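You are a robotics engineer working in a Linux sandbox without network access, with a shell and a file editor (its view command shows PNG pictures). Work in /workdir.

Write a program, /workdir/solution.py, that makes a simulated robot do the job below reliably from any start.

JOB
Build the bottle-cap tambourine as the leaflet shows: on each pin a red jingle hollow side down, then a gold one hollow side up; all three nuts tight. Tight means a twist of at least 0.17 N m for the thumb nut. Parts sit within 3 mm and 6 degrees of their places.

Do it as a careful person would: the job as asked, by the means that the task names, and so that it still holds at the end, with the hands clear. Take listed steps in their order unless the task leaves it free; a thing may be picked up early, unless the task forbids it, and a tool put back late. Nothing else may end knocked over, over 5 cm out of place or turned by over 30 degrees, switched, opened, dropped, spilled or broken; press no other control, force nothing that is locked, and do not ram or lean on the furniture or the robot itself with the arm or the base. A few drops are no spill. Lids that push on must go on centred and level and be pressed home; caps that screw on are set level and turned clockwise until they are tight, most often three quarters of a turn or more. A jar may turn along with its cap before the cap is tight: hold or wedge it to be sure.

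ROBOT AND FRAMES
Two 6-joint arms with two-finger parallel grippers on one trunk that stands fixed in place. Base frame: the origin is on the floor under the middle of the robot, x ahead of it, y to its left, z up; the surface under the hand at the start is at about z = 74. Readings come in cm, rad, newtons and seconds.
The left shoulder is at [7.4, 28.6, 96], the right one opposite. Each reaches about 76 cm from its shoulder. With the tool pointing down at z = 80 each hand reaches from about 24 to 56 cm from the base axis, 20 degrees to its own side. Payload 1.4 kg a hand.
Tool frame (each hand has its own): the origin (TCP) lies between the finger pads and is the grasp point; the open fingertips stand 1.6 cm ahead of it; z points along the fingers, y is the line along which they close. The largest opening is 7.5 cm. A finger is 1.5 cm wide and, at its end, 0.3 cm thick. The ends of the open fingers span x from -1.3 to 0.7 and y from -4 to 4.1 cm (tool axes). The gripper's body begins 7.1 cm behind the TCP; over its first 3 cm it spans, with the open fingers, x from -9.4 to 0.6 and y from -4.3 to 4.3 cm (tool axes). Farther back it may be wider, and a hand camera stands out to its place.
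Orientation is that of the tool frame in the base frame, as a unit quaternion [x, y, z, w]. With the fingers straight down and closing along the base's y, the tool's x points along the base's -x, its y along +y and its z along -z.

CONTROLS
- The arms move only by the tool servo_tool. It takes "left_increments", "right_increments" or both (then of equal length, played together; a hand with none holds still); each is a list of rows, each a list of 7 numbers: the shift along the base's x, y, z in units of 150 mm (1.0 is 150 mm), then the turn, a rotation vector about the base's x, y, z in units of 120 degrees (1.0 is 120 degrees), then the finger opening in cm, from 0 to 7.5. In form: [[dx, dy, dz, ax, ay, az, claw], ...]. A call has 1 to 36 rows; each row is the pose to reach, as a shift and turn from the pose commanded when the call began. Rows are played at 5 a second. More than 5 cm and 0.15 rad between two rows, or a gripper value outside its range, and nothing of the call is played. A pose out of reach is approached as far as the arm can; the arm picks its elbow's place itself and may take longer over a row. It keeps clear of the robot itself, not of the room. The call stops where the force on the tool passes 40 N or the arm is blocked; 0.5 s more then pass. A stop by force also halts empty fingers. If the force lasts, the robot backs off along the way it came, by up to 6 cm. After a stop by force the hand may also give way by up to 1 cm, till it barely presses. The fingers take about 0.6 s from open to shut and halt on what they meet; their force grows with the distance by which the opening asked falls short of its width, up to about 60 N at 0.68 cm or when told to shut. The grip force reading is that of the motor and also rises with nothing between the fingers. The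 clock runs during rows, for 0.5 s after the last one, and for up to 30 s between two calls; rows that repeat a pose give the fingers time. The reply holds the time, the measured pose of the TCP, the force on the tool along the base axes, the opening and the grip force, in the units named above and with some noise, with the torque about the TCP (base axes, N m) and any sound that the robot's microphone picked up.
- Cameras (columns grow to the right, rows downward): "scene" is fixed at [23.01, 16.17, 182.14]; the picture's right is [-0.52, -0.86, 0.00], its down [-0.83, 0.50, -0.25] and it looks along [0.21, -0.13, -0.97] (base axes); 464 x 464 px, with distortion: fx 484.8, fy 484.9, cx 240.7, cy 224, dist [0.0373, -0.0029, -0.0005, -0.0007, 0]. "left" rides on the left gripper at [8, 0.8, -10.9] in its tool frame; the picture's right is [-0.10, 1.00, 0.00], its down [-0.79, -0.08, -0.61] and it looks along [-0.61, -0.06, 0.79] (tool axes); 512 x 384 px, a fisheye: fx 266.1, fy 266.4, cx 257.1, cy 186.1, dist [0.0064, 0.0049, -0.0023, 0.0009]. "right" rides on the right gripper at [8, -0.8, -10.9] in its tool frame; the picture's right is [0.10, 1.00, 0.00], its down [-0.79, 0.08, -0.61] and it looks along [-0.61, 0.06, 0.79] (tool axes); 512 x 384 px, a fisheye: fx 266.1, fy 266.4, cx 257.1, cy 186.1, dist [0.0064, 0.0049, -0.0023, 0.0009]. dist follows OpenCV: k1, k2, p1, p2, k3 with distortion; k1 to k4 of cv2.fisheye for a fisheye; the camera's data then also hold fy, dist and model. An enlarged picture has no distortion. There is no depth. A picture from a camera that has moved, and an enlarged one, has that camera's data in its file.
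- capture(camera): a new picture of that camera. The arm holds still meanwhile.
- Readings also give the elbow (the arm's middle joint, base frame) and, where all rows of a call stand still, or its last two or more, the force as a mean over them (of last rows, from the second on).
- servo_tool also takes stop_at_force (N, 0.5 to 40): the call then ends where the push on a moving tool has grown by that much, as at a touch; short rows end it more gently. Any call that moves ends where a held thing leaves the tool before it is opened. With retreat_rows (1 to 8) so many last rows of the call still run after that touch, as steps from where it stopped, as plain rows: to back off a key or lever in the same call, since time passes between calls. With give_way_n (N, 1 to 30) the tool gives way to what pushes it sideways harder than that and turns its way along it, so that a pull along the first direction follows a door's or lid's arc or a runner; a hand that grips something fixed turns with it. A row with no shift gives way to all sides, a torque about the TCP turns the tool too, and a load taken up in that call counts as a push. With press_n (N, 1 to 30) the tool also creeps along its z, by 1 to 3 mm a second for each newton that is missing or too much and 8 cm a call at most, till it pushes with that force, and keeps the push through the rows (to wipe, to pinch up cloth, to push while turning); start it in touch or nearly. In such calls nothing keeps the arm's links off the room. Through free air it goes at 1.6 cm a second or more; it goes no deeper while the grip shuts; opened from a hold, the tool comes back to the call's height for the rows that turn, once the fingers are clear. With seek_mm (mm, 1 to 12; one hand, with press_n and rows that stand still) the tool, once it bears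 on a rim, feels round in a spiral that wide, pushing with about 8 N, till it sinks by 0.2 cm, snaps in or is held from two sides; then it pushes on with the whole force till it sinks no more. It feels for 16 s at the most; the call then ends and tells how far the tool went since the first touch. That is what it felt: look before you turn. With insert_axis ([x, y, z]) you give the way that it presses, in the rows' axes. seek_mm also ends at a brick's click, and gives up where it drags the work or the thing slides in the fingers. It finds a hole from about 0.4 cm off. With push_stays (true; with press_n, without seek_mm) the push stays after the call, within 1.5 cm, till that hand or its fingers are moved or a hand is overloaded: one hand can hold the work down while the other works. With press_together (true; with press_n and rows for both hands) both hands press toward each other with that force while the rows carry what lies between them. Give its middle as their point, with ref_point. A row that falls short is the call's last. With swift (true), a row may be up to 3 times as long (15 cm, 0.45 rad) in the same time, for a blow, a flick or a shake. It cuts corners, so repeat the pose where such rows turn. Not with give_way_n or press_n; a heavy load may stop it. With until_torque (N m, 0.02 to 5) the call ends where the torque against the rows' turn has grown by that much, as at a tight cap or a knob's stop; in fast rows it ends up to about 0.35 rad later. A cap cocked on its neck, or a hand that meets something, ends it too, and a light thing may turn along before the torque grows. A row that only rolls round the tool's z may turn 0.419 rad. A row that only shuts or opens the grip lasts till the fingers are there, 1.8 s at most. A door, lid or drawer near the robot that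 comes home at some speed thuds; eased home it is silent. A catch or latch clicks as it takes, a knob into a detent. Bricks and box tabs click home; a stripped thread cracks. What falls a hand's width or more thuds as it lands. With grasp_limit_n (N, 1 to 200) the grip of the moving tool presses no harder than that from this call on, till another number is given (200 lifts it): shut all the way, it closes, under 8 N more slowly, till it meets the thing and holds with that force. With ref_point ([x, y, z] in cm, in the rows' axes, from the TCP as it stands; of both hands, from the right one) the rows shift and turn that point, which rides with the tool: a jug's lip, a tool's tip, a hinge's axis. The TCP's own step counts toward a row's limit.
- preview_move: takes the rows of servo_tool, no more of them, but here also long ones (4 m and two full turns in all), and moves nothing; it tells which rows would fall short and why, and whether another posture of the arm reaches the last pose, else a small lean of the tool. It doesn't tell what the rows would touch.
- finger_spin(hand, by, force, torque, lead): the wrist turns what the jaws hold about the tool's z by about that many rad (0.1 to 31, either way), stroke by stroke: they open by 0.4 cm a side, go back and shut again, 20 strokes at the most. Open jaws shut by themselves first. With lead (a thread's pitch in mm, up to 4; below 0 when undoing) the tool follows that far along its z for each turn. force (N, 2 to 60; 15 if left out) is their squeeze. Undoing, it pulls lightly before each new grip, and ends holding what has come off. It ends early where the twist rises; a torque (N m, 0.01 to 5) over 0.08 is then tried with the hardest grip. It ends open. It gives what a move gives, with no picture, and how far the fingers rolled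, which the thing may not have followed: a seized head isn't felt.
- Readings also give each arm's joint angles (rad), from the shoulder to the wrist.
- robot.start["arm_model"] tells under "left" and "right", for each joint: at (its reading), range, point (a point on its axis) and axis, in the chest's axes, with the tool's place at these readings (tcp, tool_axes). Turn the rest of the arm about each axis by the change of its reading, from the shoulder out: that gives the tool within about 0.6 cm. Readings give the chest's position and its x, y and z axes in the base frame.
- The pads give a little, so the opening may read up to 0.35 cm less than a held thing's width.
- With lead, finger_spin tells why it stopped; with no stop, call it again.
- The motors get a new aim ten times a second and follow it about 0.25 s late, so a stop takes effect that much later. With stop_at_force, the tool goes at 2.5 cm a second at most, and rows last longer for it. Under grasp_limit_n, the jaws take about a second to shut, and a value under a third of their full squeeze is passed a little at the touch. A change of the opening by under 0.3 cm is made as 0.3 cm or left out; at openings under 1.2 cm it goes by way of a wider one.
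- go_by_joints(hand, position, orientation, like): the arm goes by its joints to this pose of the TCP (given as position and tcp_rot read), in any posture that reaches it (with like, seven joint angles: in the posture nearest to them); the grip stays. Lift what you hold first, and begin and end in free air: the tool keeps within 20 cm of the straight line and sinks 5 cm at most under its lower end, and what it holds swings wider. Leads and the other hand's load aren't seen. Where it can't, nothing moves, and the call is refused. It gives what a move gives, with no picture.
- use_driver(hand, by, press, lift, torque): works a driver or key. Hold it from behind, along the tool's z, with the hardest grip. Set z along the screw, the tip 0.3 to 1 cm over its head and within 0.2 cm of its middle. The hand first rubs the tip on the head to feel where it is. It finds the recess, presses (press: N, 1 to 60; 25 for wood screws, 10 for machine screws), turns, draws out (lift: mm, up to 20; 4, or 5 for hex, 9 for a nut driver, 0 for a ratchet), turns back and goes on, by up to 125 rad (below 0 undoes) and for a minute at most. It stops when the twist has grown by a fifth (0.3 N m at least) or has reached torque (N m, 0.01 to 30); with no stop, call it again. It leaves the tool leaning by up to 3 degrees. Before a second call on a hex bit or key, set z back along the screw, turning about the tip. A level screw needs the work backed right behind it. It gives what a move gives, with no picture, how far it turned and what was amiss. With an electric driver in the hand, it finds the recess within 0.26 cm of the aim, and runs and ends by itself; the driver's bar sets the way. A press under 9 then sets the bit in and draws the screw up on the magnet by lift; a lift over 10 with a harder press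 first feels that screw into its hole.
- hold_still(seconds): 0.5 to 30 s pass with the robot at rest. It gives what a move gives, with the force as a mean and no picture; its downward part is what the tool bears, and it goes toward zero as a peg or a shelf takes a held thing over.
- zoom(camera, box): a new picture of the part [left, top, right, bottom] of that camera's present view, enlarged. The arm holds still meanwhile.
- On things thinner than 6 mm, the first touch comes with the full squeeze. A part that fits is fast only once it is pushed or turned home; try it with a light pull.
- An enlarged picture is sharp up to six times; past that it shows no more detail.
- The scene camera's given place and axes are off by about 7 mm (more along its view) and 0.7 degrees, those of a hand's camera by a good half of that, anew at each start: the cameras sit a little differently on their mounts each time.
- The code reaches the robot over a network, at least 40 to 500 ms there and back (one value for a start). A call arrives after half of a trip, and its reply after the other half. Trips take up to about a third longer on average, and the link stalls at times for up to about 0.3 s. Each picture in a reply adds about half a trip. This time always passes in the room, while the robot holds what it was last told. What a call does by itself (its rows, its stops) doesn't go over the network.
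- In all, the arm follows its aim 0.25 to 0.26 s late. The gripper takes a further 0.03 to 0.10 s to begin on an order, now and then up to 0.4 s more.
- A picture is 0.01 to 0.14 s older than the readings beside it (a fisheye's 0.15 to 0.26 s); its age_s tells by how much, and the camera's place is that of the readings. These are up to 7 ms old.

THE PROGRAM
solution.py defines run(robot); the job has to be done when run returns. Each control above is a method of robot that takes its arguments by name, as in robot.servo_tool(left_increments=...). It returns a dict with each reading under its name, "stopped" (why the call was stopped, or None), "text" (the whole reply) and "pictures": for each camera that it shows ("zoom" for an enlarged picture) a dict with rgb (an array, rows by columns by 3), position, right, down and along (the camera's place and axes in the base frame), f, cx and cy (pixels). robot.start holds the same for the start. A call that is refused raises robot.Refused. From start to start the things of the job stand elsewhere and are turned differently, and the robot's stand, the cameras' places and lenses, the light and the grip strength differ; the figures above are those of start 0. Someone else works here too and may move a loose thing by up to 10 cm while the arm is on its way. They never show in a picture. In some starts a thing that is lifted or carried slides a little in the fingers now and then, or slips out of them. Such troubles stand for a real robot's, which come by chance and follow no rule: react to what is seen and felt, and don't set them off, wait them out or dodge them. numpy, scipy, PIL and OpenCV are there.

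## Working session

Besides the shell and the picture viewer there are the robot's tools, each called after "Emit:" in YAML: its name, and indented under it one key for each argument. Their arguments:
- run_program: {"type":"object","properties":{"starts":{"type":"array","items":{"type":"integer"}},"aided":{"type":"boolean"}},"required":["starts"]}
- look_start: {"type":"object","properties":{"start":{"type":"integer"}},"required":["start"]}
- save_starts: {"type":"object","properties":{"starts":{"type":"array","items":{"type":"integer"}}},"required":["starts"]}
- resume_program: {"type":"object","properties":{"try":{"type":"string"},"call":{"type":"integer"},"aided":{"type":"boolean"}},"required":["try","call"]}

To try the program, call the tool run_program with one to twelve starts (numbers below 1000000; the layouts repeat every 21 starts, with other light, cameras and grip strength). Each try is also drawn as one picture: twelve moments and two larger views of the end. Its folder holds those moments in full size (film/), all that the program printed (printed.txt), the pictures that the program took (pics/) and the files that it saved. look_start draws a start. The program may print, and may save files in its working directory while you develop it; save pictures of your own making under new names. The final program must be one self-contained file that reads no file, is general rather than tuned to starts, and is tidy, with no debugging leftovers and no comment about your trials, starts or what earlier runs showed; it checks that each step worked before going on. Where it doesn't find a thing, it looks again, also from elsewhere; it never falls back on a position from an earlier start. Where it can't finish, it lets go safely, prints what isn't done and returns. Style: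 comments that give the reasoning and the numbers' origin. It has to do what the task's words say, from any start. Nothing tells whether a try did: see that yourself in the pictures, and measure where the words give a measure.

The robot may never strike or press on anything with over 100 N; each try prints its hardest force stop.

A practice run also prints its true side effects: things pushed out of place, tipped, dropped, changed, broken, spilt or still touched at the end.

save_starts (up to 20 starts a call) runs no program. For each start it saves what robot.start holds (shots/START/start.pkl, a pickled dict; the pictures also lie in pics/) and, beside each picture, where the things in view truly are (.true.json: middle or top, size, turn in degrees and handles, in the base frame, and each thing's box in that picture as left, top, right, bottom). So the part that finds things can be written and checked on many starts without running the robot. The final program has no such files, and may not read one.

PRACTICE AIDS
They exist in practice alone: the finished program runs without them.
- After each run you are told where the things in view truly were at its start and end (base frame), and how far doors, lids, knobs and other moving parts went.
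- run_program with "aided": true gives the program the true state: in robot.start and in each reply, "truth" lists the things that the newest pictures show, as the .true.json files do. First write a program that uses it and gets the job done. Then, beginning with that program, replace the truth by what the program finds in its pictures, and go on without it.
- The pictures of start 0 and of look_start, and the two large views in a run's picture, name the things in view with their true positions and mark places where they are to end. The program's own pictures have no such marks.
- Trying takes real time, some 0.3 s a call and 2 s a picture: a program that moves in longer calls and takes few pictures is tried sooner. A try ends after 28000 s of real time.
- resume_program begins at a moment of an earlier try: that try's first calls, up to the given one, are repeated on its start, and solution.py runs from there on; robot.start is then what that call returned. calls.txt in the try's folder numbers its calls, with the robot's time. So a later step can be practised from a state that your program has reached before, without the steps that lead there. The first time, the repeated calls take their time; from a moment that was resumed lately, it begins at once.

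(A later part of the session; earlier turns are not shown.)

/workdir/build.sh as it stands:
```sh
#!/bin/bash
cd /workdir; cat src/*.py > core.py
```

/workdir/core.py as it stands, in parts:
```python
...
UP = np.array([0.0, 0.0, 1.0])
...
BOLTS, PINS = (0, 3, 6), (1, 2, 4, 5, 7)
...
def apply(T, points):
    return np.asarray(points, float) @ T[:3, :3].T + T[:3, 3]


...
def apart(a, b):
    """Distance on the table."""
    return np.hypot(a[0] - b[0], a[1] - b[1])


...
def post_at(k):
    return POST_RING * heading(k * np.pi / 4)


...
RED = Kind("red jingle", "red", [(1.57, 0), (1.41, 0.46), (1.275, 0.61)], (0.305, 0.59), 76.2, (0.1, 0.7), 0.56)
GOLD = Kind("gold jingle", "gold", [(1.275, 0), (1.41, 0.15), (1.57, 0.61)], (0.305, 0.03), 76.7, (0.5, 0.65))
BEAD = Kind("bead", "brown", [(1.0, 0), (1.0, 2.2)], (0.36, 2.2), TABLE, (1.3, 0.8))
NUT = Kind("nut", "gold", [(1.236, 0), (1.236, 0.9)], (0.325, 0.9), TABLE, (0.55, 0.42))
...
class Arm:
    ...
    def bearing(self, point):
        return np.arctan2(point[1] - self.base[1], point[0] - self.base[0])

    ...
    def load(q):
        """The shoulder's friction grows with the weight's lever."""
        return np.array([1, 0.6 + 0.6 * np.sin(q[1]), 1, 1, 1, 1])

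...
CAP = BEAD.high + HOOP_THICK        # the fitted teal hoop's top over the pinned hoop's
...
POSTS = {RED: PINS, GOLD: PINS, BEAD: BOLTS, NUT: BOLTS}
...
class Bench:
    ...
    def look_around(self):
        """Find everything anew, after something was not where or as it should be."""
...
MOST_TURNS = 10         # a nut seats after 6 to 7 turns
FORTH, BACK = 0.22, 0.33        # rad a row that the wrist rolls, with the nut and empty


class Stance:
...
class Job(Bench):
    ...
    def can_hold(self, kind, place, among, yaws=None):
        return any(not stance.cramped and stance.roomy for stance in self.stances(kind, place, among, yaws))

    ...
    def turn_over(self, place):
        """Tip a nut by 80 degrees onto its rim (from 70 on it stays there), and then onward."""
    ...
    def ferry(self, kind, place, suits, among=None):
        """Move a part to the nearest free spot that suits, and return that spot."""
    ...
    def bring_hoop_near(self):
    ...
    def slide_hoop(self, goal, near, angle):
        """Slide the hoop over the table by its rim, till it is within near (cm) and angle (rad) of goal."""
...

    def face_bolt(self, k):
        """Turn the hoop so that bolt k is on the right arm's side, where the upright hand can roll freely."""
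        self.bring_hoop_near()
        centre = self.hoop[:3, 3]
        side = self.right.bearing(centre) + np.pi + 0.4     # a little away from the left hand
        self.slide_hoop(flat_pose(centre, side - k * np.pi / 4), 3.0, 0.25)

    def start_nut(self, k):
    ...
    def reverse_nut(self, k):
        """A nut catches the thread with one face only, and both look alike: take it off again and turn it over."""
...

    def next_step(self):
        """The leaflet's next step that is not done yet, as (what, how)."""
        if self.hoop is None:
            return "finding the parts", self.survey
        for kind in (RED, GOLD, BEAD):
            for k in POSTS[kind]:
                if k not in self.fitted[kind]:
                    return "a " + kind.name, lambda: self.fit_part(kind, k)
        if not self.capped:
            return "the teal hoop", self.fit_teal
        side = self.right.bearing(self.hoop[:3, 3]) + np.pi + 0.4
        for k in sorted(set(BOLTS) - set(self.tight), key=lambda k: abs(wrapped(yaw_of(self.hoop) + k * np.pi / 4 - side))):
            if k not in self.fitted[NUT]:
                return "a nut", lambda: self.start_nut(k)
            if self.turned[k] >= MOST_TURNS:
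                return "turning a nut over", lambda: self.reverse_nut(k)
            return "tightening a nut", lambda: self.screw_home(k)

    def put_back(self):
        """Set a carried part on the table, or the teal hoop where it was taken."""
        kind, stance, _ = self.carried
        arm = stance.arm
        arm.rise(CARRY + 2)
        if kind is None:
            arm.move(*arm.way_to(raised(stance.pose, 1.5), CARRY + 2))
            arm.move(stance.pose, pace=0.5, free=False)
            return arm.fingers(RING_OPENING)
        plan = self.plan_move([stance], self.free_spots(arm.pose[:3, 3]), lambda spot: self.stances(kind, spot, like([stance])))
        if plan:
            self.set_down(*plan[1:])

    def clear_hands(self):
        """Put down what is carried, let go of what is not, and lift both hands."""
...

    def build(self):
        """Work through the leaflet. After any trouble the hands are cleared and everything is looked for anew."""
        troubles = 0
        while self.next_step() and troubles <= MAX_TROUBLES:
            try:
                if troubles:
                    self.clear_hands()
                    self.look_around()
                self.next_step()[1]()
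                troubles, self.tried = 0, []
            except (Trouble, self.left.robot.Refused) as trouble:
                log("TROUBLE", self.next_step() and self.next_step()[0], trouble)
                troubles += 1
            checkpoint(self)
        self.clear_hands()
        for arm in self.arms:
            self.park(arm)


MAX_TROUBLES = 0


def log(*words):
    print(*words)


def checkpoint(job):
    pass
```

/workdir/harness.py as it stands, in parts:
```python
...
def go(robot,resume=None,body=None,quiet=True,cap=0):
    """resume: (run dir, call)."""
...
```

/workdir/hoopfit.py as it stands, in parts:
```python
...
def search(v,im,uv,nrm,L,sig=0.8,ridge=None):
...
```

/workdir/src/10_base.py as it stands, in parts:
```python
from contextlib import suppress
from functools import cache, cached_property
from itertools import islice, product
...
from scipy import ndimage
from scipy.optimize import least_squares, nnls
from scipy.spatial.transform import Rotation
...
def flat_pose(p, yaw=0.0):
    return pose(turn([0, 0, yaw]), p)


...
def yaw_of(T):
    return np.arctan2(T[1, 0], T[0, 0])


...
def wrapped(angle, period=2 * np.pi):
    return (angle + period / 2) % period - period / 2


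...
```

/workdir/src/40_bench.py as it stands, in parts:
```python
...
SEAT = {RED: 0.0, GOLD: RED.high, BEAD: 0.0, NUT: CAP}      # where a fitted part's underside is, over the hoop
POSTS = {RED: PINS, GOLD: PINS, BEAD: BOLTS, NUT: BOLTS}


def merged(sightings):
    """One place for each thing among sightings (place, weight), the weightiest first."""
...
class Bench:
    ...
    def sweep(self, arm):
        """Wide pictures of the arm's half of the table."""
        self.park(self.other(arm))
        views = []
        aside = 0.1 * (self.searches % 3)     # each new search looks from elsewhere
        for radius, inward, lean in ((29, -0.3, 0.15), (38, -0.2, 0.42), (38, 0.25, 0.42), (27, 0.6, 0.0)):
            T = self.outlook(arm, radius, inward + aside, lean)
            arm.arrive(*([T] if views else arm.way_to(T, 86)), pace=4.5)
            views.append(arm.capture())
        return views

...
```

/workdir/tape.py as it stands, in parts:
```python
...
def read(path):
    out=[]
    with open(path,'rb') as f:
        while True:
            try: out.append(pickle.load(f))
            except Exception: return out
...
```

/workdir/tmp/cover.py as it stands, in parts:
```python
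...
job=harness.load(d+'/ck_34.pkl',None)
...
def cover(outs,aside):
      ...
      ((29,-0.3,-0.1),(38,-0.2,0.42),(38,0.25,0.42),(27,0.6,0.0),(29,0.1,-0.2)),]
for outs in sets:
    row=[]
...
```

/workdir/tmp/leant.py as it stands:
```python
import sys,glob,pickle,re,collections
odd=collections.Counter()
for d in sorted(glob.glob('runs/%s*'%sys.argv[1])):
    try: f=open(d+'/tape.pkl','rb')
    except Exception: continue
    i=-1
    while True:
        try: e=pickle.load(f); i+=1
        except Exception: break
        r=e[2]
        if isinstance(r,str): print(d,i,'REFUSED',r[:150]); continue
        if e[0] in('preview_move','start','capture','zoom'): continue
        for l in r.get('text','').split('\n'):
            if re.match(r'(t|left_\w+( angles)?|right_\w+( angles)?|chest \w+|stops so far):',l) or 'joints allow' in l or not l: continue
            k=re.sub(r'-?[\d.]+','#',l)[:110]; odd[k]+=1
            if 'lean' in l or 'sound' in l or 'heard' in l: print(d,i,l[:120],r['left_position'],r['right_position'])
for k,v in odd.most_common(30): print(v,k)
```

View /workdir/tmp/m.png

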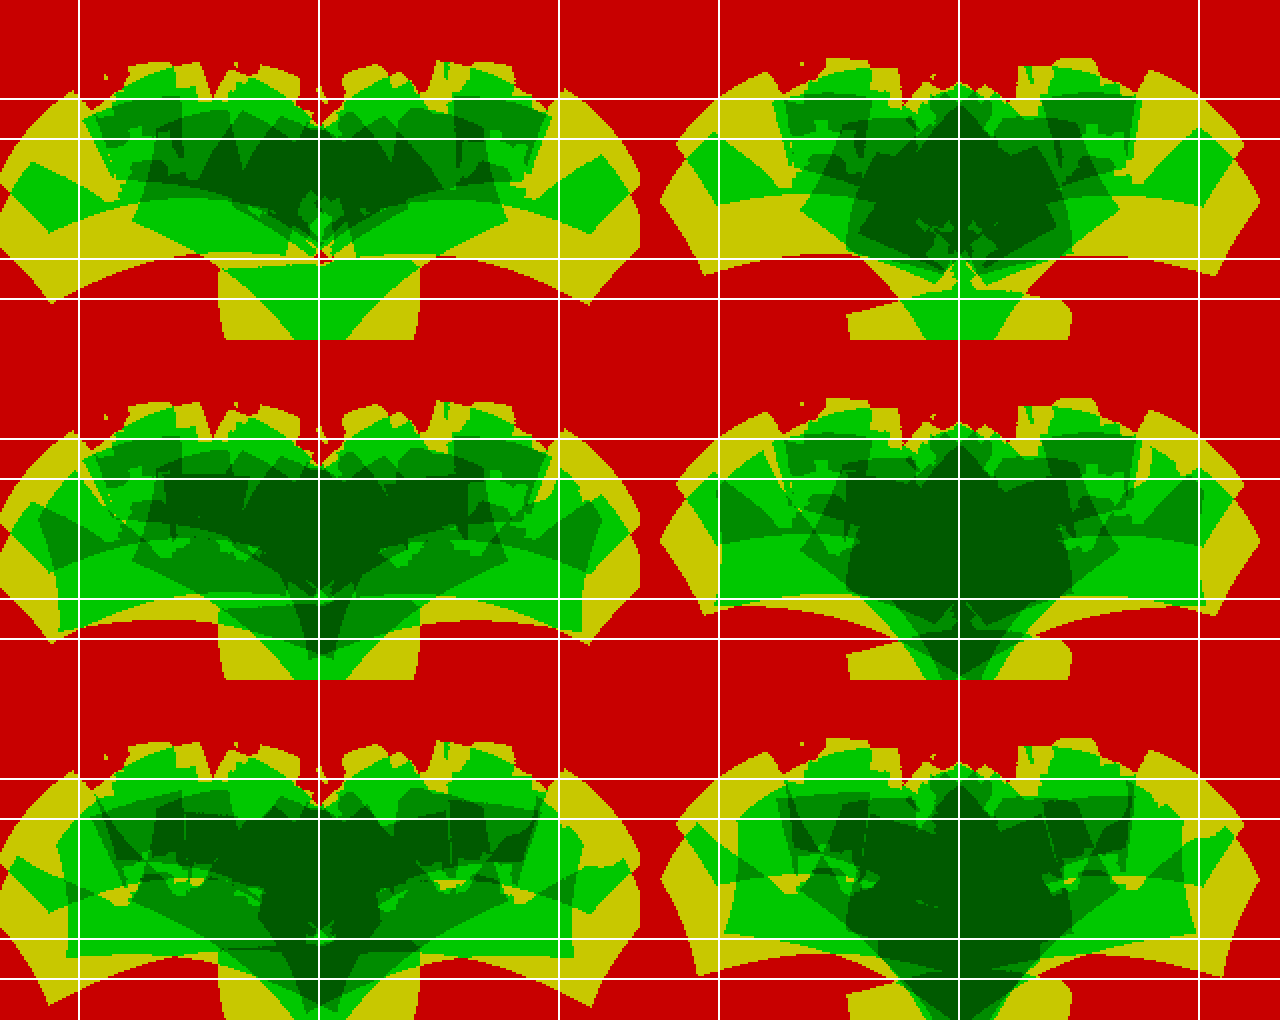

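```bash
cd /workdir && python3 - <<'EOF'
s=open('tmp/cover.py').read()
a=s.index('sets=['); b=s.index('for outs in sets')
s=s[:a]+'''print(job.left.limits)
sets=[((24,-0.1,-0.25),(29,-0.3,0.15),(38,-0.2,0.42),(38,0.25,0.42),(27,0.6,0.0)),
      ((29,-0.3,0.15),(38,-0.2,0.42),(38,0.25,0.42),(27,0.6,0.0),(25,0.0,-0.2)),
      ((29,-0.3,0.15),(38,-0.2,0.42),(38,0.25,0.42),(27,0.6,0.0),(25,0.2,-0.25),(25,-0.3,-0.2)),]
'''+s[b:]
open('tmp/cover.py','w').write(s)
EOF
./py tmp/cover.py; python3 - <<'EOF'
import glob,json,re
import numpy as np
xs=[]
for f in sorted(glob.glob('/workdir/shots/*/pics/*scene*.true.json')):
    d=json.load(open(f))
    L=d if isinstance(d,list) else d.get('things',d)
    for t in L:
        n=t.get('name','')
        p=t.get('middle') or t.get('top')
        if 'bead' in n or 'nut' in n: xs.append(p[:2])
xs=np.array(xs); print(len(xs),xs.min(0),xs.max(0), np.percentile(xs[:,0],[2,10,25,50,75,90]))
EOF
```

```text
[[-2.58 -1.54  0.03 -1.54  0.03 -2.06]
 [ 3.02  2.06  3.05  1.54  3.11  2.06]]
24 -0.1 -0.25 q [-0.07  0.3   1.67  1.37  1.58  0.01] cam [ 25.  33. 108.] hand minx 23.0
29 -0.3 0.15 q [-0.27  0.12  1.79  1.01  1.58  0.01] cam [ 24.  37. 105.] hand minx 22.0
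38 -0.2 0.42 q [-0.17  0.21  1.71  0.73  1.58  0.01] cam [ 32.  36. 102.] hand minx 29.0
38 0.25 0.42 q [0.28 0.21 1.71 0.73 1.58 0.01] cam [ 32.  24. 102.] hand minx 29.0
27 0.6 0.0 q [0.63 0.18 1.73 1.16 1.58 0.01] cam [ 22.  20. 106.] hand minx 19.0
29 -0.3 0.15 q [-0.27  0.12  1.79  1.01  1.58  0.01] cam [ 24.  37. 105.] hand minx 22.0
38 -0.2 0.42 q [-0.17  0.21  1.71  0.73  1.58  0.01] cam [ 32.  36. 102.] hand minx 29.0
38 0.25 0.42 q [0.28 0.21 1.71 0.73 1.58 0.01] cam [ 32.  24. 102.] hand minx 29.0
27 0.6 0.0 q [0.63 0.18 1.73 1.16 1.58 0.01] cam [ 22.  20. 106.] hand minx 19.0
25 0.0 -0.2 q [0.03 0.29 1.66 1.33 1.58 0.01] cam [ 26.  31. 108.] hand minx 24.0
29 -0.3 0.15 q [-0.27  0.12  1.79  1.01  1.58  0.01] cam [ 24.  37. 105.] hand minx 22.0
38 -0.2 0.42 q [-0.17  0.21  1.71  0.73  1.58  0.01] cam [ 32.  36. 102.] hand minx 29.0
38 0.25 0.42 q [0.28 0.21 1.71 0.73 1.58 0.01] cam [ 32.  24. 102.] hand minx 29.0
27 0.6 0.0 q [0.63 0.18 1.73 1.16 1.58 0.01] cam [ 22.  20. 106.] hand minx 19.0
25 0.2 -0.25 q [0.23 0.33 1.62 1.38 1.58 0.01] cam [ 26.  27. 108.] hand minx 24.0
25 -0.3 -0.2 q [-0.27  0.29  1.66  1.33  1.58  0.01] cam [ 24.  37. 108.] hand minx 23.0Traceback (most recent call last):
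  File "<stdin>", line 10, in <module>
TypeError: 'NoneType' object is not subscriptable
```

View /workdir/tmp/m.png

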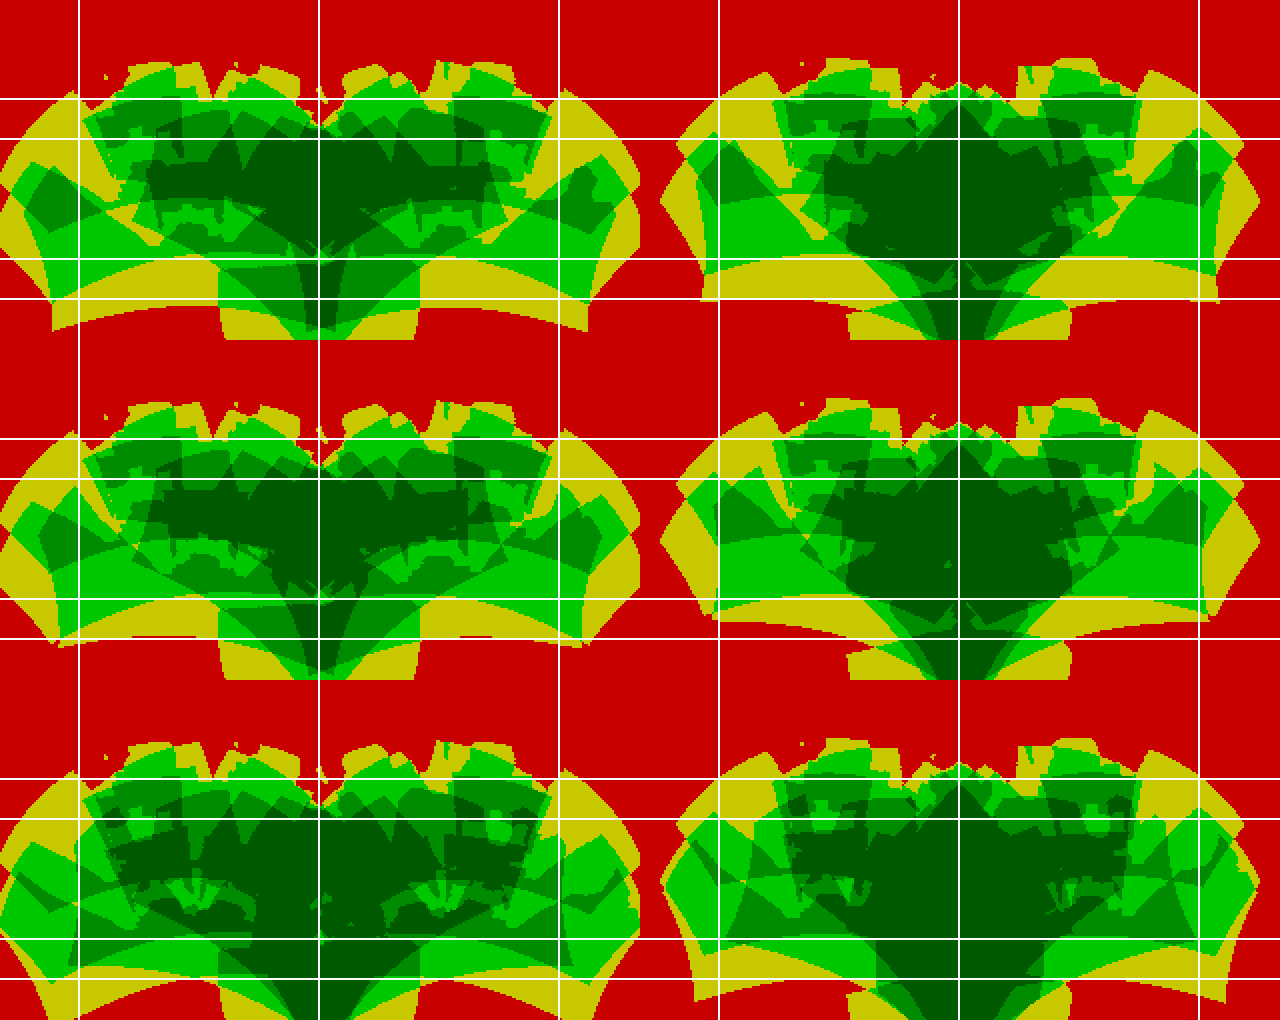

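```bash
cd /workdir && python3 - <<'EOF'
p='src/40_bench.py'
s=open(p).read()
s=s.replace('''        views = []
        aside = 0.1 * (self.searches % 3)     # each new search looks from elsewhere
        for radius, inward, lean in ((29, -0.3, 0.15), (38, -0.2, 0.42), (38, 0.25, 0.42), (27, 0.6, 0.0)):
''','''        views, arm.opening = [], 7.5
        aside = 0.1 * (self.searches % 3)     # each new search looks from elsewhere
        for radius, inward, lean in OUTLOOKS:
''')
s=s.replace('''POSTS = {RED: PINS, GOLD: PINS, BEAD: BOLTS, NUT: BOLTS}
''','''POSTS = {RED: PINS, GOLD: PINS, BEAD: BOLTS, NUT: BOLTS}
# Radius (cm), turn toward the middle and lean of the hand for pictures that show all within reach at least twice.
OUTLOOKS = ((25, -0.3, -0.2), (29, -0.3, 0.15), (38, -0.2, 0.42), (38, 0.25, 0.42), (27, 0.6, 0.0), (25, 0.2, -0.25))
''')
open(p,'w').write(s)
EOF
./build.sh; for f in runs/0*/log.txt; do awk -v f=$f '/ from /{last=$0} /teal t/{last=$0} /slide/{last=$0} /left the tool/ && /ARM/{print f, last}' $f; done | cut -c1-120; echo; grep -h "TROUBLE" runs/02[4-8]*/log.txt | sed 's/^\[[0-9]*\] //; s/[-0-9. ]*\]//; s/row [0-9]*//' | sort | uniq -c | sort -rn | head -40 | cut -c1-170
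```

```text
runs/021_start7/log.txt 
runs/021_start7/log.txt 
runs/026_start30/log.txt [45] red jingle from [ 56.4  -12.92  76.2 ] right lean 0.3 roll 0.0 t 87.0
runs/026_start35/log.txt [34] nut from [ 70.69 -19.65  74.  ] right lean 0.7 roll 0.0 t 67.6
runs/028_start115/log.txt [37] nut from [29.48 11.18 74.  ] left lean 0.0 roll 0.0 t 37.2
runs/028_start115/log.txt [587] nut from [55.77 -9.16 74.  ] right lean 0.3 roll 0.0 t 1170.1
runs/028_start115/log.txt [623] nut from [55.57 -4.82 74.  ] right lean 0.4 roll 0.0 t 1279.9
runs/028_start116/log.txt [708] nut from [ 33.22 -38.69  74.  ] right lean 0.0 roll 1.5 t 1497.8

     12 TROUBLE bead no bead stands at [
      9 TROUBLE a bead no bead stands at [
      6 TROUBLE tightening a nut the nut does not get tight
      5 TROUBLE a bead no bead is at [
      3 TROUBLE bead no bead is at [
      3 TROUBLE a nut stopped in  (right hand): the held thing left the tool; the commanded pose is now the measured one
      3 TROUBLE a gold jingle a gold jingle is missing
      3 TROUBLE a bead the left arm fell short
      3 TROUBLE a bead the bead is not in the fingers as it should be
      2 TROUBLE tightening a nut the left hand does not rest on the teal hoop
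      2 TROUBLE stray no hand can move the red jingle at [
      2 TROUBLE pre no nut stands at [
      2 TROUBLE gold no gold jingle stands at [
      2 TROUBLE a red jingle no red jingle stands at [
      2 TROUBLE a bead no hand can move the bead at [
      1 TROUBLE stray stopped in  (right hand): the arm was blocked; the commanded pose is now the measured one
      1 TROUBLE red no red jingle stands at [
      1 TROUBLE red a red jingle is missing
      1 TROUBLE pre stopped in  (right hand): the held thing left the tool; the commanded pose is now the measured one
      1 TROUBLE gold a gold jingle is missing
      1 TROUBLE a red jingle the left fingers shut at 0.3 cm instead of 3.4
      1 TROUBLE a red jingle the left fingers shut at 0.0 cm instead of 3.1
      1 TROUBLE a red jingle stopped in  (right hand): the held thing left the tool; the commanded pose is now the measured one
      1 TROUBLE a red jingle stopped in  (left hand): the held thing left the tool; the commanded pose is now the measured one
      1 TROUBLE a red jingle no nut stands at [
      1 TROUBLE a red jingle a red jingle is missing
      1 TROUBLE a nut the right fingers shut at 0.0 cm instead of 2.5
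      1 TROUBLE a nut the bolt's end is not in sight
      1 TROUBLE a nut no nut stands at [
      1 TROUBLE a gold jingle the gold jingle does not go onto its post
      1 TROUBLE a gold jingle no gold jingle stands at [
      1 TROUBLE a bead the hoop is not where it was
```

```bash
cd /workdir && grep -n -B12 -A12 "left the tool" runs/026_start30/log.txt | cut -c1-170 | head -60; grep -l "stray" runs/02*/solution.py | head -3; for d in runs/02[4-7]*; do if grep -q "gold jingle is missing" $d/log.txt; then echo $d; grep -B6 -m1 "TROUBLE" $d/log.txt | cut -c1-150; fi; done
```

```text
12-[39]    width 3.51 32.1
13-[44]    hoop [-0.15 -0.26  0.05] [-0.33  0.16 -1.79] share 0.76 margin 1.5
14-[45] red jingle from [ 56.4  -12.92  76.2 ] right lean 0.3 roll 0.0 t 87.0
15-[47]    found red jingle 1 [ 0.21 -0.01  0.12] share 0.92
16-[48]    grip off [0.09 0.08 0.02]
17-[49]    width 3.01 13.8
18-[50]    to post 1 roll 0.0
19-[52]    held [ 0.1  -0.    0.04] [-6.66 -1.11  2.06] share 0.81
20-[53]    hoop [-0.11  0.02  0.05] [-0.12 -0.01  1.08] share 0.68 margin 4.0
21-[53]    miss [[-0.07 -0.08]]
22-[56]    hoop [ 0.04 -0.06  0.07] [-0.05  0.06 -0.09] share 0.68 margin 3.4
23-[56]    aimed 6.3 s [[-0.    0.05]]
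24:[57]    ARM stopped in row 10 (right hand): the held thing left the tool; the commanded pose is now the measured one []
25:[57] TROUBLE a red jingle stopped in row 10 (right hand): the held thing left the tool; the commanded pose is now the measured one
26-[57] checkpoint
27-[86] hoop [ 41.71 -12.2   74.9 ] -125
28-[86] teal [58.46 37.3  76.4 ] 76.42043784697914
29-[86] red jingle [[54.0, -17.5], [46.8, -31.3], [49.2, -26.7], [51.6, -22.1]]
30-[86] gold jingle [[61.4, -15.6], [51.9, -33.9], [54.3, -29.3], [56.6, -24.7], [59.0, -20.1]]
31-[86] bead [[61.1, 18.8], [36.5, 13.6], [35.9, 20.6]]
32-[86] nut [[49.1, -45.9], [37.7, -36.1], [39.3, -27.4]]
33-[86] work place [ 41.71 -12.2   74.9 ] 0
34-[86] red jingle from [ 53.99 -17.53  76.2 ] right lean 0.2 roll 0.0 t 198.4
35-[88]    found red jingle 1 [0.19 0.02 0.07] share 0.91
36-[89]    grip off [0.1  0.05 0.08]
37-[90]    width 3.04 13.5
runs/027_start100/solution.py
runs/027_start44/solution.py
runs/027_start50/solution.py
runs/026_start21
[170]    hoop [0.02 0.03 0.13] [0.04 0.36 0.07] share 0.65 margin 2.3
[170]    miss [[ 0.04 -0.04]]
[172]    hoop [0.02 0.01 0.14] [0.06 0.34 0.01] share 0.61 margin 2.2
[172]    aimed 3.6 s [[0.   0.02]]
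[173]    down [-0.06  0.02 -0.23] [2.4, 2.1, 3.2]
[173]    BLOCKED
[174] TROUBLE a gold jingle the gold jingle does not go onto its post
runs/027_start77
[67]    found bead 1 [ 0.07 -0.33  0.3 ] share 0.22
[68]    lying [ 0.27 -0.31  0.01] [-1.   -0.04  0.  ] share 0.96
[68] stand up left -0.35 roll -0.4 0.8 [40. 45. 74.]
[70]    lying [ 0.22 -0.29  0.04] [-1.   -0.04  0.01] share 1.00
[72]    grip off [-0.05  0.09 -0.03]
[73]    width 1.8 21.8
[79] TROUBLE bead no bead stands at [40. 45.]
```

```bash
cd /workdir && ./py tmp/leant.py 029 | cut -c1-160 | head -20; cat solution.py | head -60
```

```text
runs/029_start108 89 the right forearm leant on something, up to 19 N [33.06, 37.93, 95.22] [48.22, -40.12, 82.78]
runs/029_start108 91 the right forearm leant on something, up to 6 N [33.06, 37.93, 95.22] [48.11, -40.19, 85.05]
runs/029_start108 132 the right forearm leant on something, up to 27 N [33.35, 38.09, 94.7] [48.07, -39.34, 83.47]
runs/029_start109 66 the right forearm leant on something, up to 17 N [30.68, 38.59, 95.06] [49.16, -44.38, 83.65]
runs/029_start109 109 the right forearm leant on something, up to 13 N [31.05, 38.65, 94.7] [49.84, -43.65, 83.77]
106 left_mean force: [#, #, #]
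106 right_mean force: [#, #, #]
5 the right forearm leant on something, up to # N
4 stopped in row # (right hand): the arm was blocked; the commanded pose is now the measured one
import sys; sys.path.insert(0,'/workdir')
import harness, core, traceback
from core import *
def truth(job,what,arm=None,at=None):
    tape=job.left.robot
    if at is not None:
        arm=arm or job.right
        try: arm.zoom_on(at,110)
        except Exception as e: core.log('nozoom',e)
    core.log('TRUTH',what,[(t['centre'],t.get('tilt')) for t in tape.__dict__.get('truth',[]) if 'nut' in t['name']])
def attempt(job,name,f,tries=2):
    core.log('TEST',name)
    for n in range(tries):
        try:
            if n: job.clear_hands(); job.look_around()
            f(); core.checkpoint(job); return True
        except Trouble as t: core.log('TROUBLE',name,t); truth(job,'trouble'); core.checkpoint(job)
        except Exception: core.log('TROUBLE BUG',traceback.format_exc()); break
    job.clear_hands()
def near(job): return min(job.loose[NUT],key=lambda p:abs(apart(p,job.right.base)-36))
def flip(job):
    job.turn_over(near(job)); p=job.loose[NUT][-1]; job.flipped=p
    arm=min(job.arms,key=lambda a:apart(a.pose[:3,3],p)); truth(job,'flipped',arm,p)
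def fit(job,k,p,tilt=0):
    rest=[q for q in job.loose[NUT] if q is not p]
    thread=job.thread; obstacles=job.obstacles
    job.obstacles=lambda *a,**kw: obstacles(*a,**kw)+[[*q[:2],1.3,74.9] for q in rest]
    if tilt:
        def tilted(k,st):
            lean=st.lean+tilt if st.lean+tilt<=0.5 else st.lean-tilt
            return thread(k,Stance(st.arm,lean,st.yaw,NUT.grip(apply(job.hoop,post_at(k)+RELEASE[NUT]*UP),st.yaw,lean),0))
        job.thread=tilted
    job.loose[NUT]=[p]
    try: job.fit_part(NUT,k)
    finally:
        job.loose[NUT]=rest; job.__dict__.pop('thread',0); job.__dict__.pop('obstacles',0); job.pending=None
        truth(job,'fit %d tilt %.2f'%(k,tilt))
def body(job):
    h=int(round(sum(job.left.robot.start['left_position'])*100))
    job.survey(); job.bring_hoop_near(); core.checkpoint(job)
    ks=sorted(BOLTS,key=lambda k:apart(apply(job.hoop,post_at(k)),job.right.base))
    if attempt(job,'flip',lambda:flip(job)):
        attempt(job,'fit flipped',lambda:fit(job,ks[0],job.flipped),1)
    attempt(job,'fit tilted',lambda:fit(job,ks[1],near(job),(0.1,0.17,0.25)[h%3]),1)
    attempt(job,'fit normal',lambda:fit(job,ks[2],near(job)),1)
def run(robot):
    harness.go(robot,cap=14,body=body)
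```

```bash
cd /workdir && cat tape.py | head -60; python3 - <<'EOF'
p='src/50_job.py'
s=open(p).read()
a=s.index("    def next_step(self):"); b=s.index("    def put_back(self):")
s=s[:a]+'''    def steps_left(self):
        """What the leaflet still asks for, in its order, as (what, how). The nut nearest to the right hand is first."""
        if self.hoop is None:
            return [("finding the parts, and all that follows", self.survey)]
        steps = [("a " + kind.name, partial(self.fit_part, kind, k))
                 for kind in (RED, GOLD, BEAD) for k in POSTS[kind] if k not in self.fitted[kind]]
        if not self.capped:
            steps.append(("the teal hoop", self.fit_teal))
        for k in sorted(set(BOLTS) - set(self.tight), key=lambda k: abs(wrapped(self.facing(k) - yaw_of(self.hoop)))):
            if k not in self.fitted[NUT]:
                steps.append(("a nut", partial(self.start_nut, k)))
            elif self.turned[k] >= MOST_TURNS:
                steps.append(("turning a nut over", partial(self.reverse_nut, k)))
            steps.append(("tightening a nut", partial(self.screw_home, k)))
        return steps

'''+s[b:]
a=s.index("    def build(self):")
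s=s[:a]+'''    def build(self):
        """Work through the leaflet. After any trouble the hands are cleared and everything is looked for anew."""
        troubles = 0
        for _ in range(MOST_ATTEMPTS):
            if not self.steps_left() or troubles > MOST_TROUBLES:
                break
            try:
                if troubles:
                    self.clear_hands()
                    self.look_around()
                self.steps_left()[0][1]()
                troubles, self.tried = 0, []
            except Exception as trouble:        # also a refused call, or a fit to a picture that shows nothing
                log("TROUBLE", [what for what, _ in self.steps_left()[:1]], trouble, "" if isinstance(trouble, Trouble) else __import__("traceback").format_exc())
                print("Trouble: %s" % trouble)
                troubles += 1
            checkpoint(self)
        for finish in (self.clear_hands, partial(self.park, self.left), partial(self.park, self.right)):
            with suppress(Trouble):
                finish()
        undone = [what for what, _ in self.steps_left()]
        print("Not done: " + "; ".join(undone) if undone else "The tambourine is built, with all three nuts tight.")


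def run(robot):
    Job(robot).build()


def log(*words):  # DEV
    print(*words)  # DEV


def checkpoint(job):  # DEV
    pass  # DEV
'''
s=s.replace('''    def face_bolt(self, k):
        """Turn the hoop so that bolt k is on the right arm's side, where the upright hand can roll freely."""
        self.bring_hoop_near()
        centre = self.hoop[:3, 3]
        side = self.right.bearing(centre) + np.pi + 0.4     # a little away from the left hand
        self.slide_hoop(flat_pose(centre, side - k * np.pi / 4), 3.0, 0.25)
''','''    def facing(self, k):
        """The hoop's turn that puts bolt k on the right arm's side and a little away from the left hand."""
        return self.right.bearing(self.hoop[:3, 3]) + np.pi + 0.4 - k * np.pi / 4

    def face_bolt(self, k):
        """Bring bolt k to where the upright right hand can roll freely over it."""
        self.bring_hoop_near()
        self.slide_hoop(flat_pose(self.hoop[:3, 3], self.facing(k)), 3.0, 0.25)
''')
s=s.replace('''FORTH, BACK = 0.22, 0.33        # rad a row that the wrist rolls, with the nut and empty
''','''FORTH, BACK = 0.22, 0.33        # rad a row that the wrist rolls, with the nut and empty
MOST_ATTEMPTS, MOST_TROUBLES = 70, 8        # at the job's 21 steps in all, and troubles in a row
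''')
open(p,'w').write(s)
p='src/10_base.py'
s=open(p).read()
s=s.replace("from functools import cache, cached_property","from functools import cache, cached_property, partial")
s=s.replace("import least_squares, nnls","import least_squares")
open(p,'w').write(s)
EOF
grep -n nnls src/*.py; sed -i 's/class End(Exception)/class End(BaseException)/' tape.py; grep -n "class End" tape.py; ./build.sh; python3 -c "import core"; python3 -m pyflakes core.py 2>&1 | head
```

```text
"""Development only: record the calls of a try, and replay them to rebuild the program's state."""
import pickle, cv2, numpy as np, time, os
def pack(r):
    r=dict(r); ps={}
    for k,p in r.get('pictures',{}).items():
        p=dict(p); p['rgb']=cv2.imencode('.png',p['rgb'],[cv2.IMWRITE_PNG_COMPRESSION,1])[1].tobytes(); ps[k]=p
    r['pictures']=ps; return r
def unpack(r):
    r=dict(r); ps={}
    for k,p in r.get('pictures',{}).items():
        p=dict(p); p['rgb']=cv2.imdecode(np.frombuffer(p['rgb'],np.uint8),1); ps[k]=p
    r['pictures']=ps; return r
def read(path):
    out=[]
    with open(path,'rb') as f:
        while True:
            try: out.append(pickle.load(f))
            except Exception: return out
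class End(BaseException): pass
class Tape:
    def __init__(s,robot,old=None,n=0,out='tape.pkl'):
        s.robot=robot; s.Refused=robot.Refused if robot else type('Refused',(Exception,),{})
        s.old=read(old) if old else None; s.n=(n or len(s.old)-1) if old else 0; s.i=0
        s.f=open(out,'wb') if robot else None
        s.start=unpack(s.old[0][2]) if old else robot.start
        s.put(('start',{},pack(s.start))); s.warned=0; s.cap=0; s.wall0=0; s.t=0
    def put(s,e):
        if s.f: pickle.dump(e,s.f); s.f.flush()
    def __getattr__(s,name):
        if name.startswith('_'): raise AttributeError(name)
        def call(**kw):
            s.i+=1
            if s.i<=s.n:
                e=s.old[s.i]
                if e[0]!=name: print('TAPE MISMATCH',s.i,e[0],name); raise End()
                s.put(e)
                if isinstance(e[2],str): raise s.Refused(e[2])
                r=unpack(e[2])
            else:
                if not s.robot: raise End()
                try: r=getattr(s.robot,name)(**kw)
                except s.Refused as x:
                    s.put((name,kw,str(x))); raise
                s.put((name,kw,dict(pack(r),wall=os.fstat(s.f.fileno()).st_mtime)))
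                s.wall0=s.wall0 or os.fstat(s.f.fileno()).st_mtime
                if s.cap and os.fstat(s.f.fileno()).st_mtime-s.wall0>s.cap*60: raise End()
            s.t=r.get('t',s.t)
            if r.get('truth'): s.truth=r['truth']
            return r
        return call
19:class End(BaseException): pass
python3.13: No module named pyflakes
```

```bash
cd /workdir && cat > solution.py <<'EOF'
import sys; sys.path.insert(0,'/workdir')
import harness, core
from core import *
def run(robot):
    start_nut=Job.start_nut
    def flipped(job,k):
        if not hasattr(job,'flip'):
            job.flip=1; core.log('TEST flip')
            p=min(job.loose[NUT],key=lambda p:min(abs(apart(p,a.base)-38) for a in job.arms))
            ok=lambda s: job.can_hold(NUT,s,list(product(job.arms,[0.9])))
            job.turn_over(p if ok(p) else job.ferry(NUT,p,ok)); core.log('TEST flipped')
        start_nut(job,k)
    Job.start_nut=flipped
    core.MOST_TROUBLES=5
    harness.go(robot,cap=125)
EOF
cat > tmp/chk.py <<'EOF'
import sys; sys.path.insert(0,'/workdir')
import numpy as np, core, harness, time
from core import *
class R:
    Refused=KeyError
    def preview_move(s,**k): return {'text':''}
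    def __getattr__(s,n): raise SystemExit('call '+n)
import glob
for d in sorted(glob.glob('/workdir/runs/028_*')):
    import re
    L=open(d+'/log.txt').read()
    m=re.search(r'teal t.*?\[(\d+)\] checkpoint',L,re.S)
    job=harness.load(d+'/ck_%s.pkl'%m.group(1),R())
    job.park=lambda a:None
    k=min(BOLTS,key=lambda k:abs(wrapped(job.facing(k)-yaw_of(job.hoop))))
    job.hoop=flat_pose(job.hoop[:3,3],job.facing(k))
    t=time.time()
    place=apply(job.hoop,post_at(k)+(CAP+0.1)*UP)
    out=[]
    job.pick=lambda kind,p,st: out.append(('pick',st.arm.name,st.lean,round(st.yaw-st.arm.bearing(p),1)))
    job.set_down=lambda spot,st: (out.append(('set',spot[:2],st.lean,round(st.yaw-st.arm.bearing(spot),1))))
    job.stand_up=lambda *a: None
    job.face_bolt=lambda k:None
    job.fitted[NUT].append(k)
    core.log=lambda *a:None
    try: job.reverse_nut(k)
    except Trouble as e: out.append(e)
    print(d[-3:],'%.1f s'%(time.time()-t),job.hoop[:2,3],out, [w for w,_ in job.steps_left()][:2])
EOF
./py tmp/chk.py | sed 's/np.float64//g; s/array//g' | cut -c1-260
```

```text
105 0.8 s [44.51 -3.73] [('pick', 'right', 0.0, (0.0)), ('set', ([ 35., -20.]), 0.0, (0.0)), ('pick', 'right', 0.9, (0.0)), ('set', ([ 35., -20.]), -0.5, (-1.5))] ['a nut', 'tightening a nut']
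106 0.7 s [45.8  -6.54] [('pick', 'right', 0.0, (0.0)), ('set', ([ 35., -20.]), 0.0, (0.0)), ('pick', 'right', 0.9, (0.0)), ('set', ([ 35., -20.]), -0.5, (-0.5))] ['a nut', 'tightening a nut']
107 0.9 s [44.61 -1.9 ] [('pick', 'right', 0.0, (0.0)), ('set', ([ 35., -15.]), 0.0, (0.0)), ('pick', 'right', 0.9, (0.0)), ('set', ([ 35., -15.]), -0.5, (-1.0))] ['a nut', 'tightening a nut']
108 1.9 s [37.63  3.73] [('pick', 'right', 0.0, (0.0)), ('set', ([ 32.5, -12.5]), 0.0, (0.0)), ('pick', 'left', 0.9, (0.0)), ('set', ([32.5, 20. ]), -0.5, (0.5))] ['a nut', 'tightening a nut']
109 0.8 s [38.72  2.82] [('pick', 'right', 0.0, (0.0)), ('set', ([ 32.5, -12.5]), 0.0, (0.0)), ('pick', 'right', 0.9, (0.0)), ('set', ([ 32.5, -12.5]), -0.5, (-1.0))] ['a nut', 'tightening a nut']
110 0.7 s [45.85 -4.64] [('pick', 'right', 0.0, (0.0)), ('set', ([ 35. , -17.5]), 0.0, (0.0)), ('pick', 'right', 0.9, (0.0)), ('set', ([ 35. , -17.5]), -0.5, (-1.0))] ['a nut', 'tightening a nut']
111 0.7 s [44.78 -3.96] [('pick', 'right', 0.0, (0.0)), ('set', ([ 30. , -22.5]), 0.0, (0.0)), ('pick', 'right', 0.9, (1.0)), ('set', ([ 30. , -22.5]), -0.5, (0.5))] ['a nut', 'tightening a nut']
112 0.8 s [41.   -4.55] [('pick', 'right', 0.0, (0.0)), ('set', ([ 47.5, -20. ]), 0.0, (0.0)), ('pick', 'right', 0.9, (0.0)), ('set', ([ 47.5, -20. ]), -0.5, (-1.5))] ['a nut', 'tightening a nut']
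113 0.8 s [40.47  1.11] [('pick', 'right', 0.0, (0.0)), ('set', ([ 37.5, -15. ]), 0.0, (0.0)), ('pick', 'right', 0.9, (0.0)), ('set', ([ 35., -15.]), -0.5, (-1.5))] ['a nut', 'tightening a nut']
114 0.7 s [42.63 -0.66] [('pick', 'right', 0.0, (0.0)), ('set', ([ 35., -15.]), 0.0, (0.0)), ('pick', 'right', 0.9, (0.0)), ('set', ([ 35., -15.]), -0.5, (-1.0))] ['a nut', 'tightening a nut']
115 0.9 s [37.12  4.81] [('pick', 'right', 0.0, (0.0)), ('set', ([ 30. , -22.5]), 0.0, (0.0)), ('pick', 'right', 0.9, (1.0)), ('set', ([ 30. , -22.5]), -0.5, (0.5))] ['a nut', 'tightening a nut']
116 0.8 s [42.83 -3.14] [('pick', 'right', 0.0, (0.0)), ('set', ([ 42.5, -27.5]), 0.0, (0.0)), ('pick', 'right', 0.9, (0.0)), ('set', ([ 42.5, -27.5]), -0.5, (-1.0))] ['a nut', 'tightening a nut']
```

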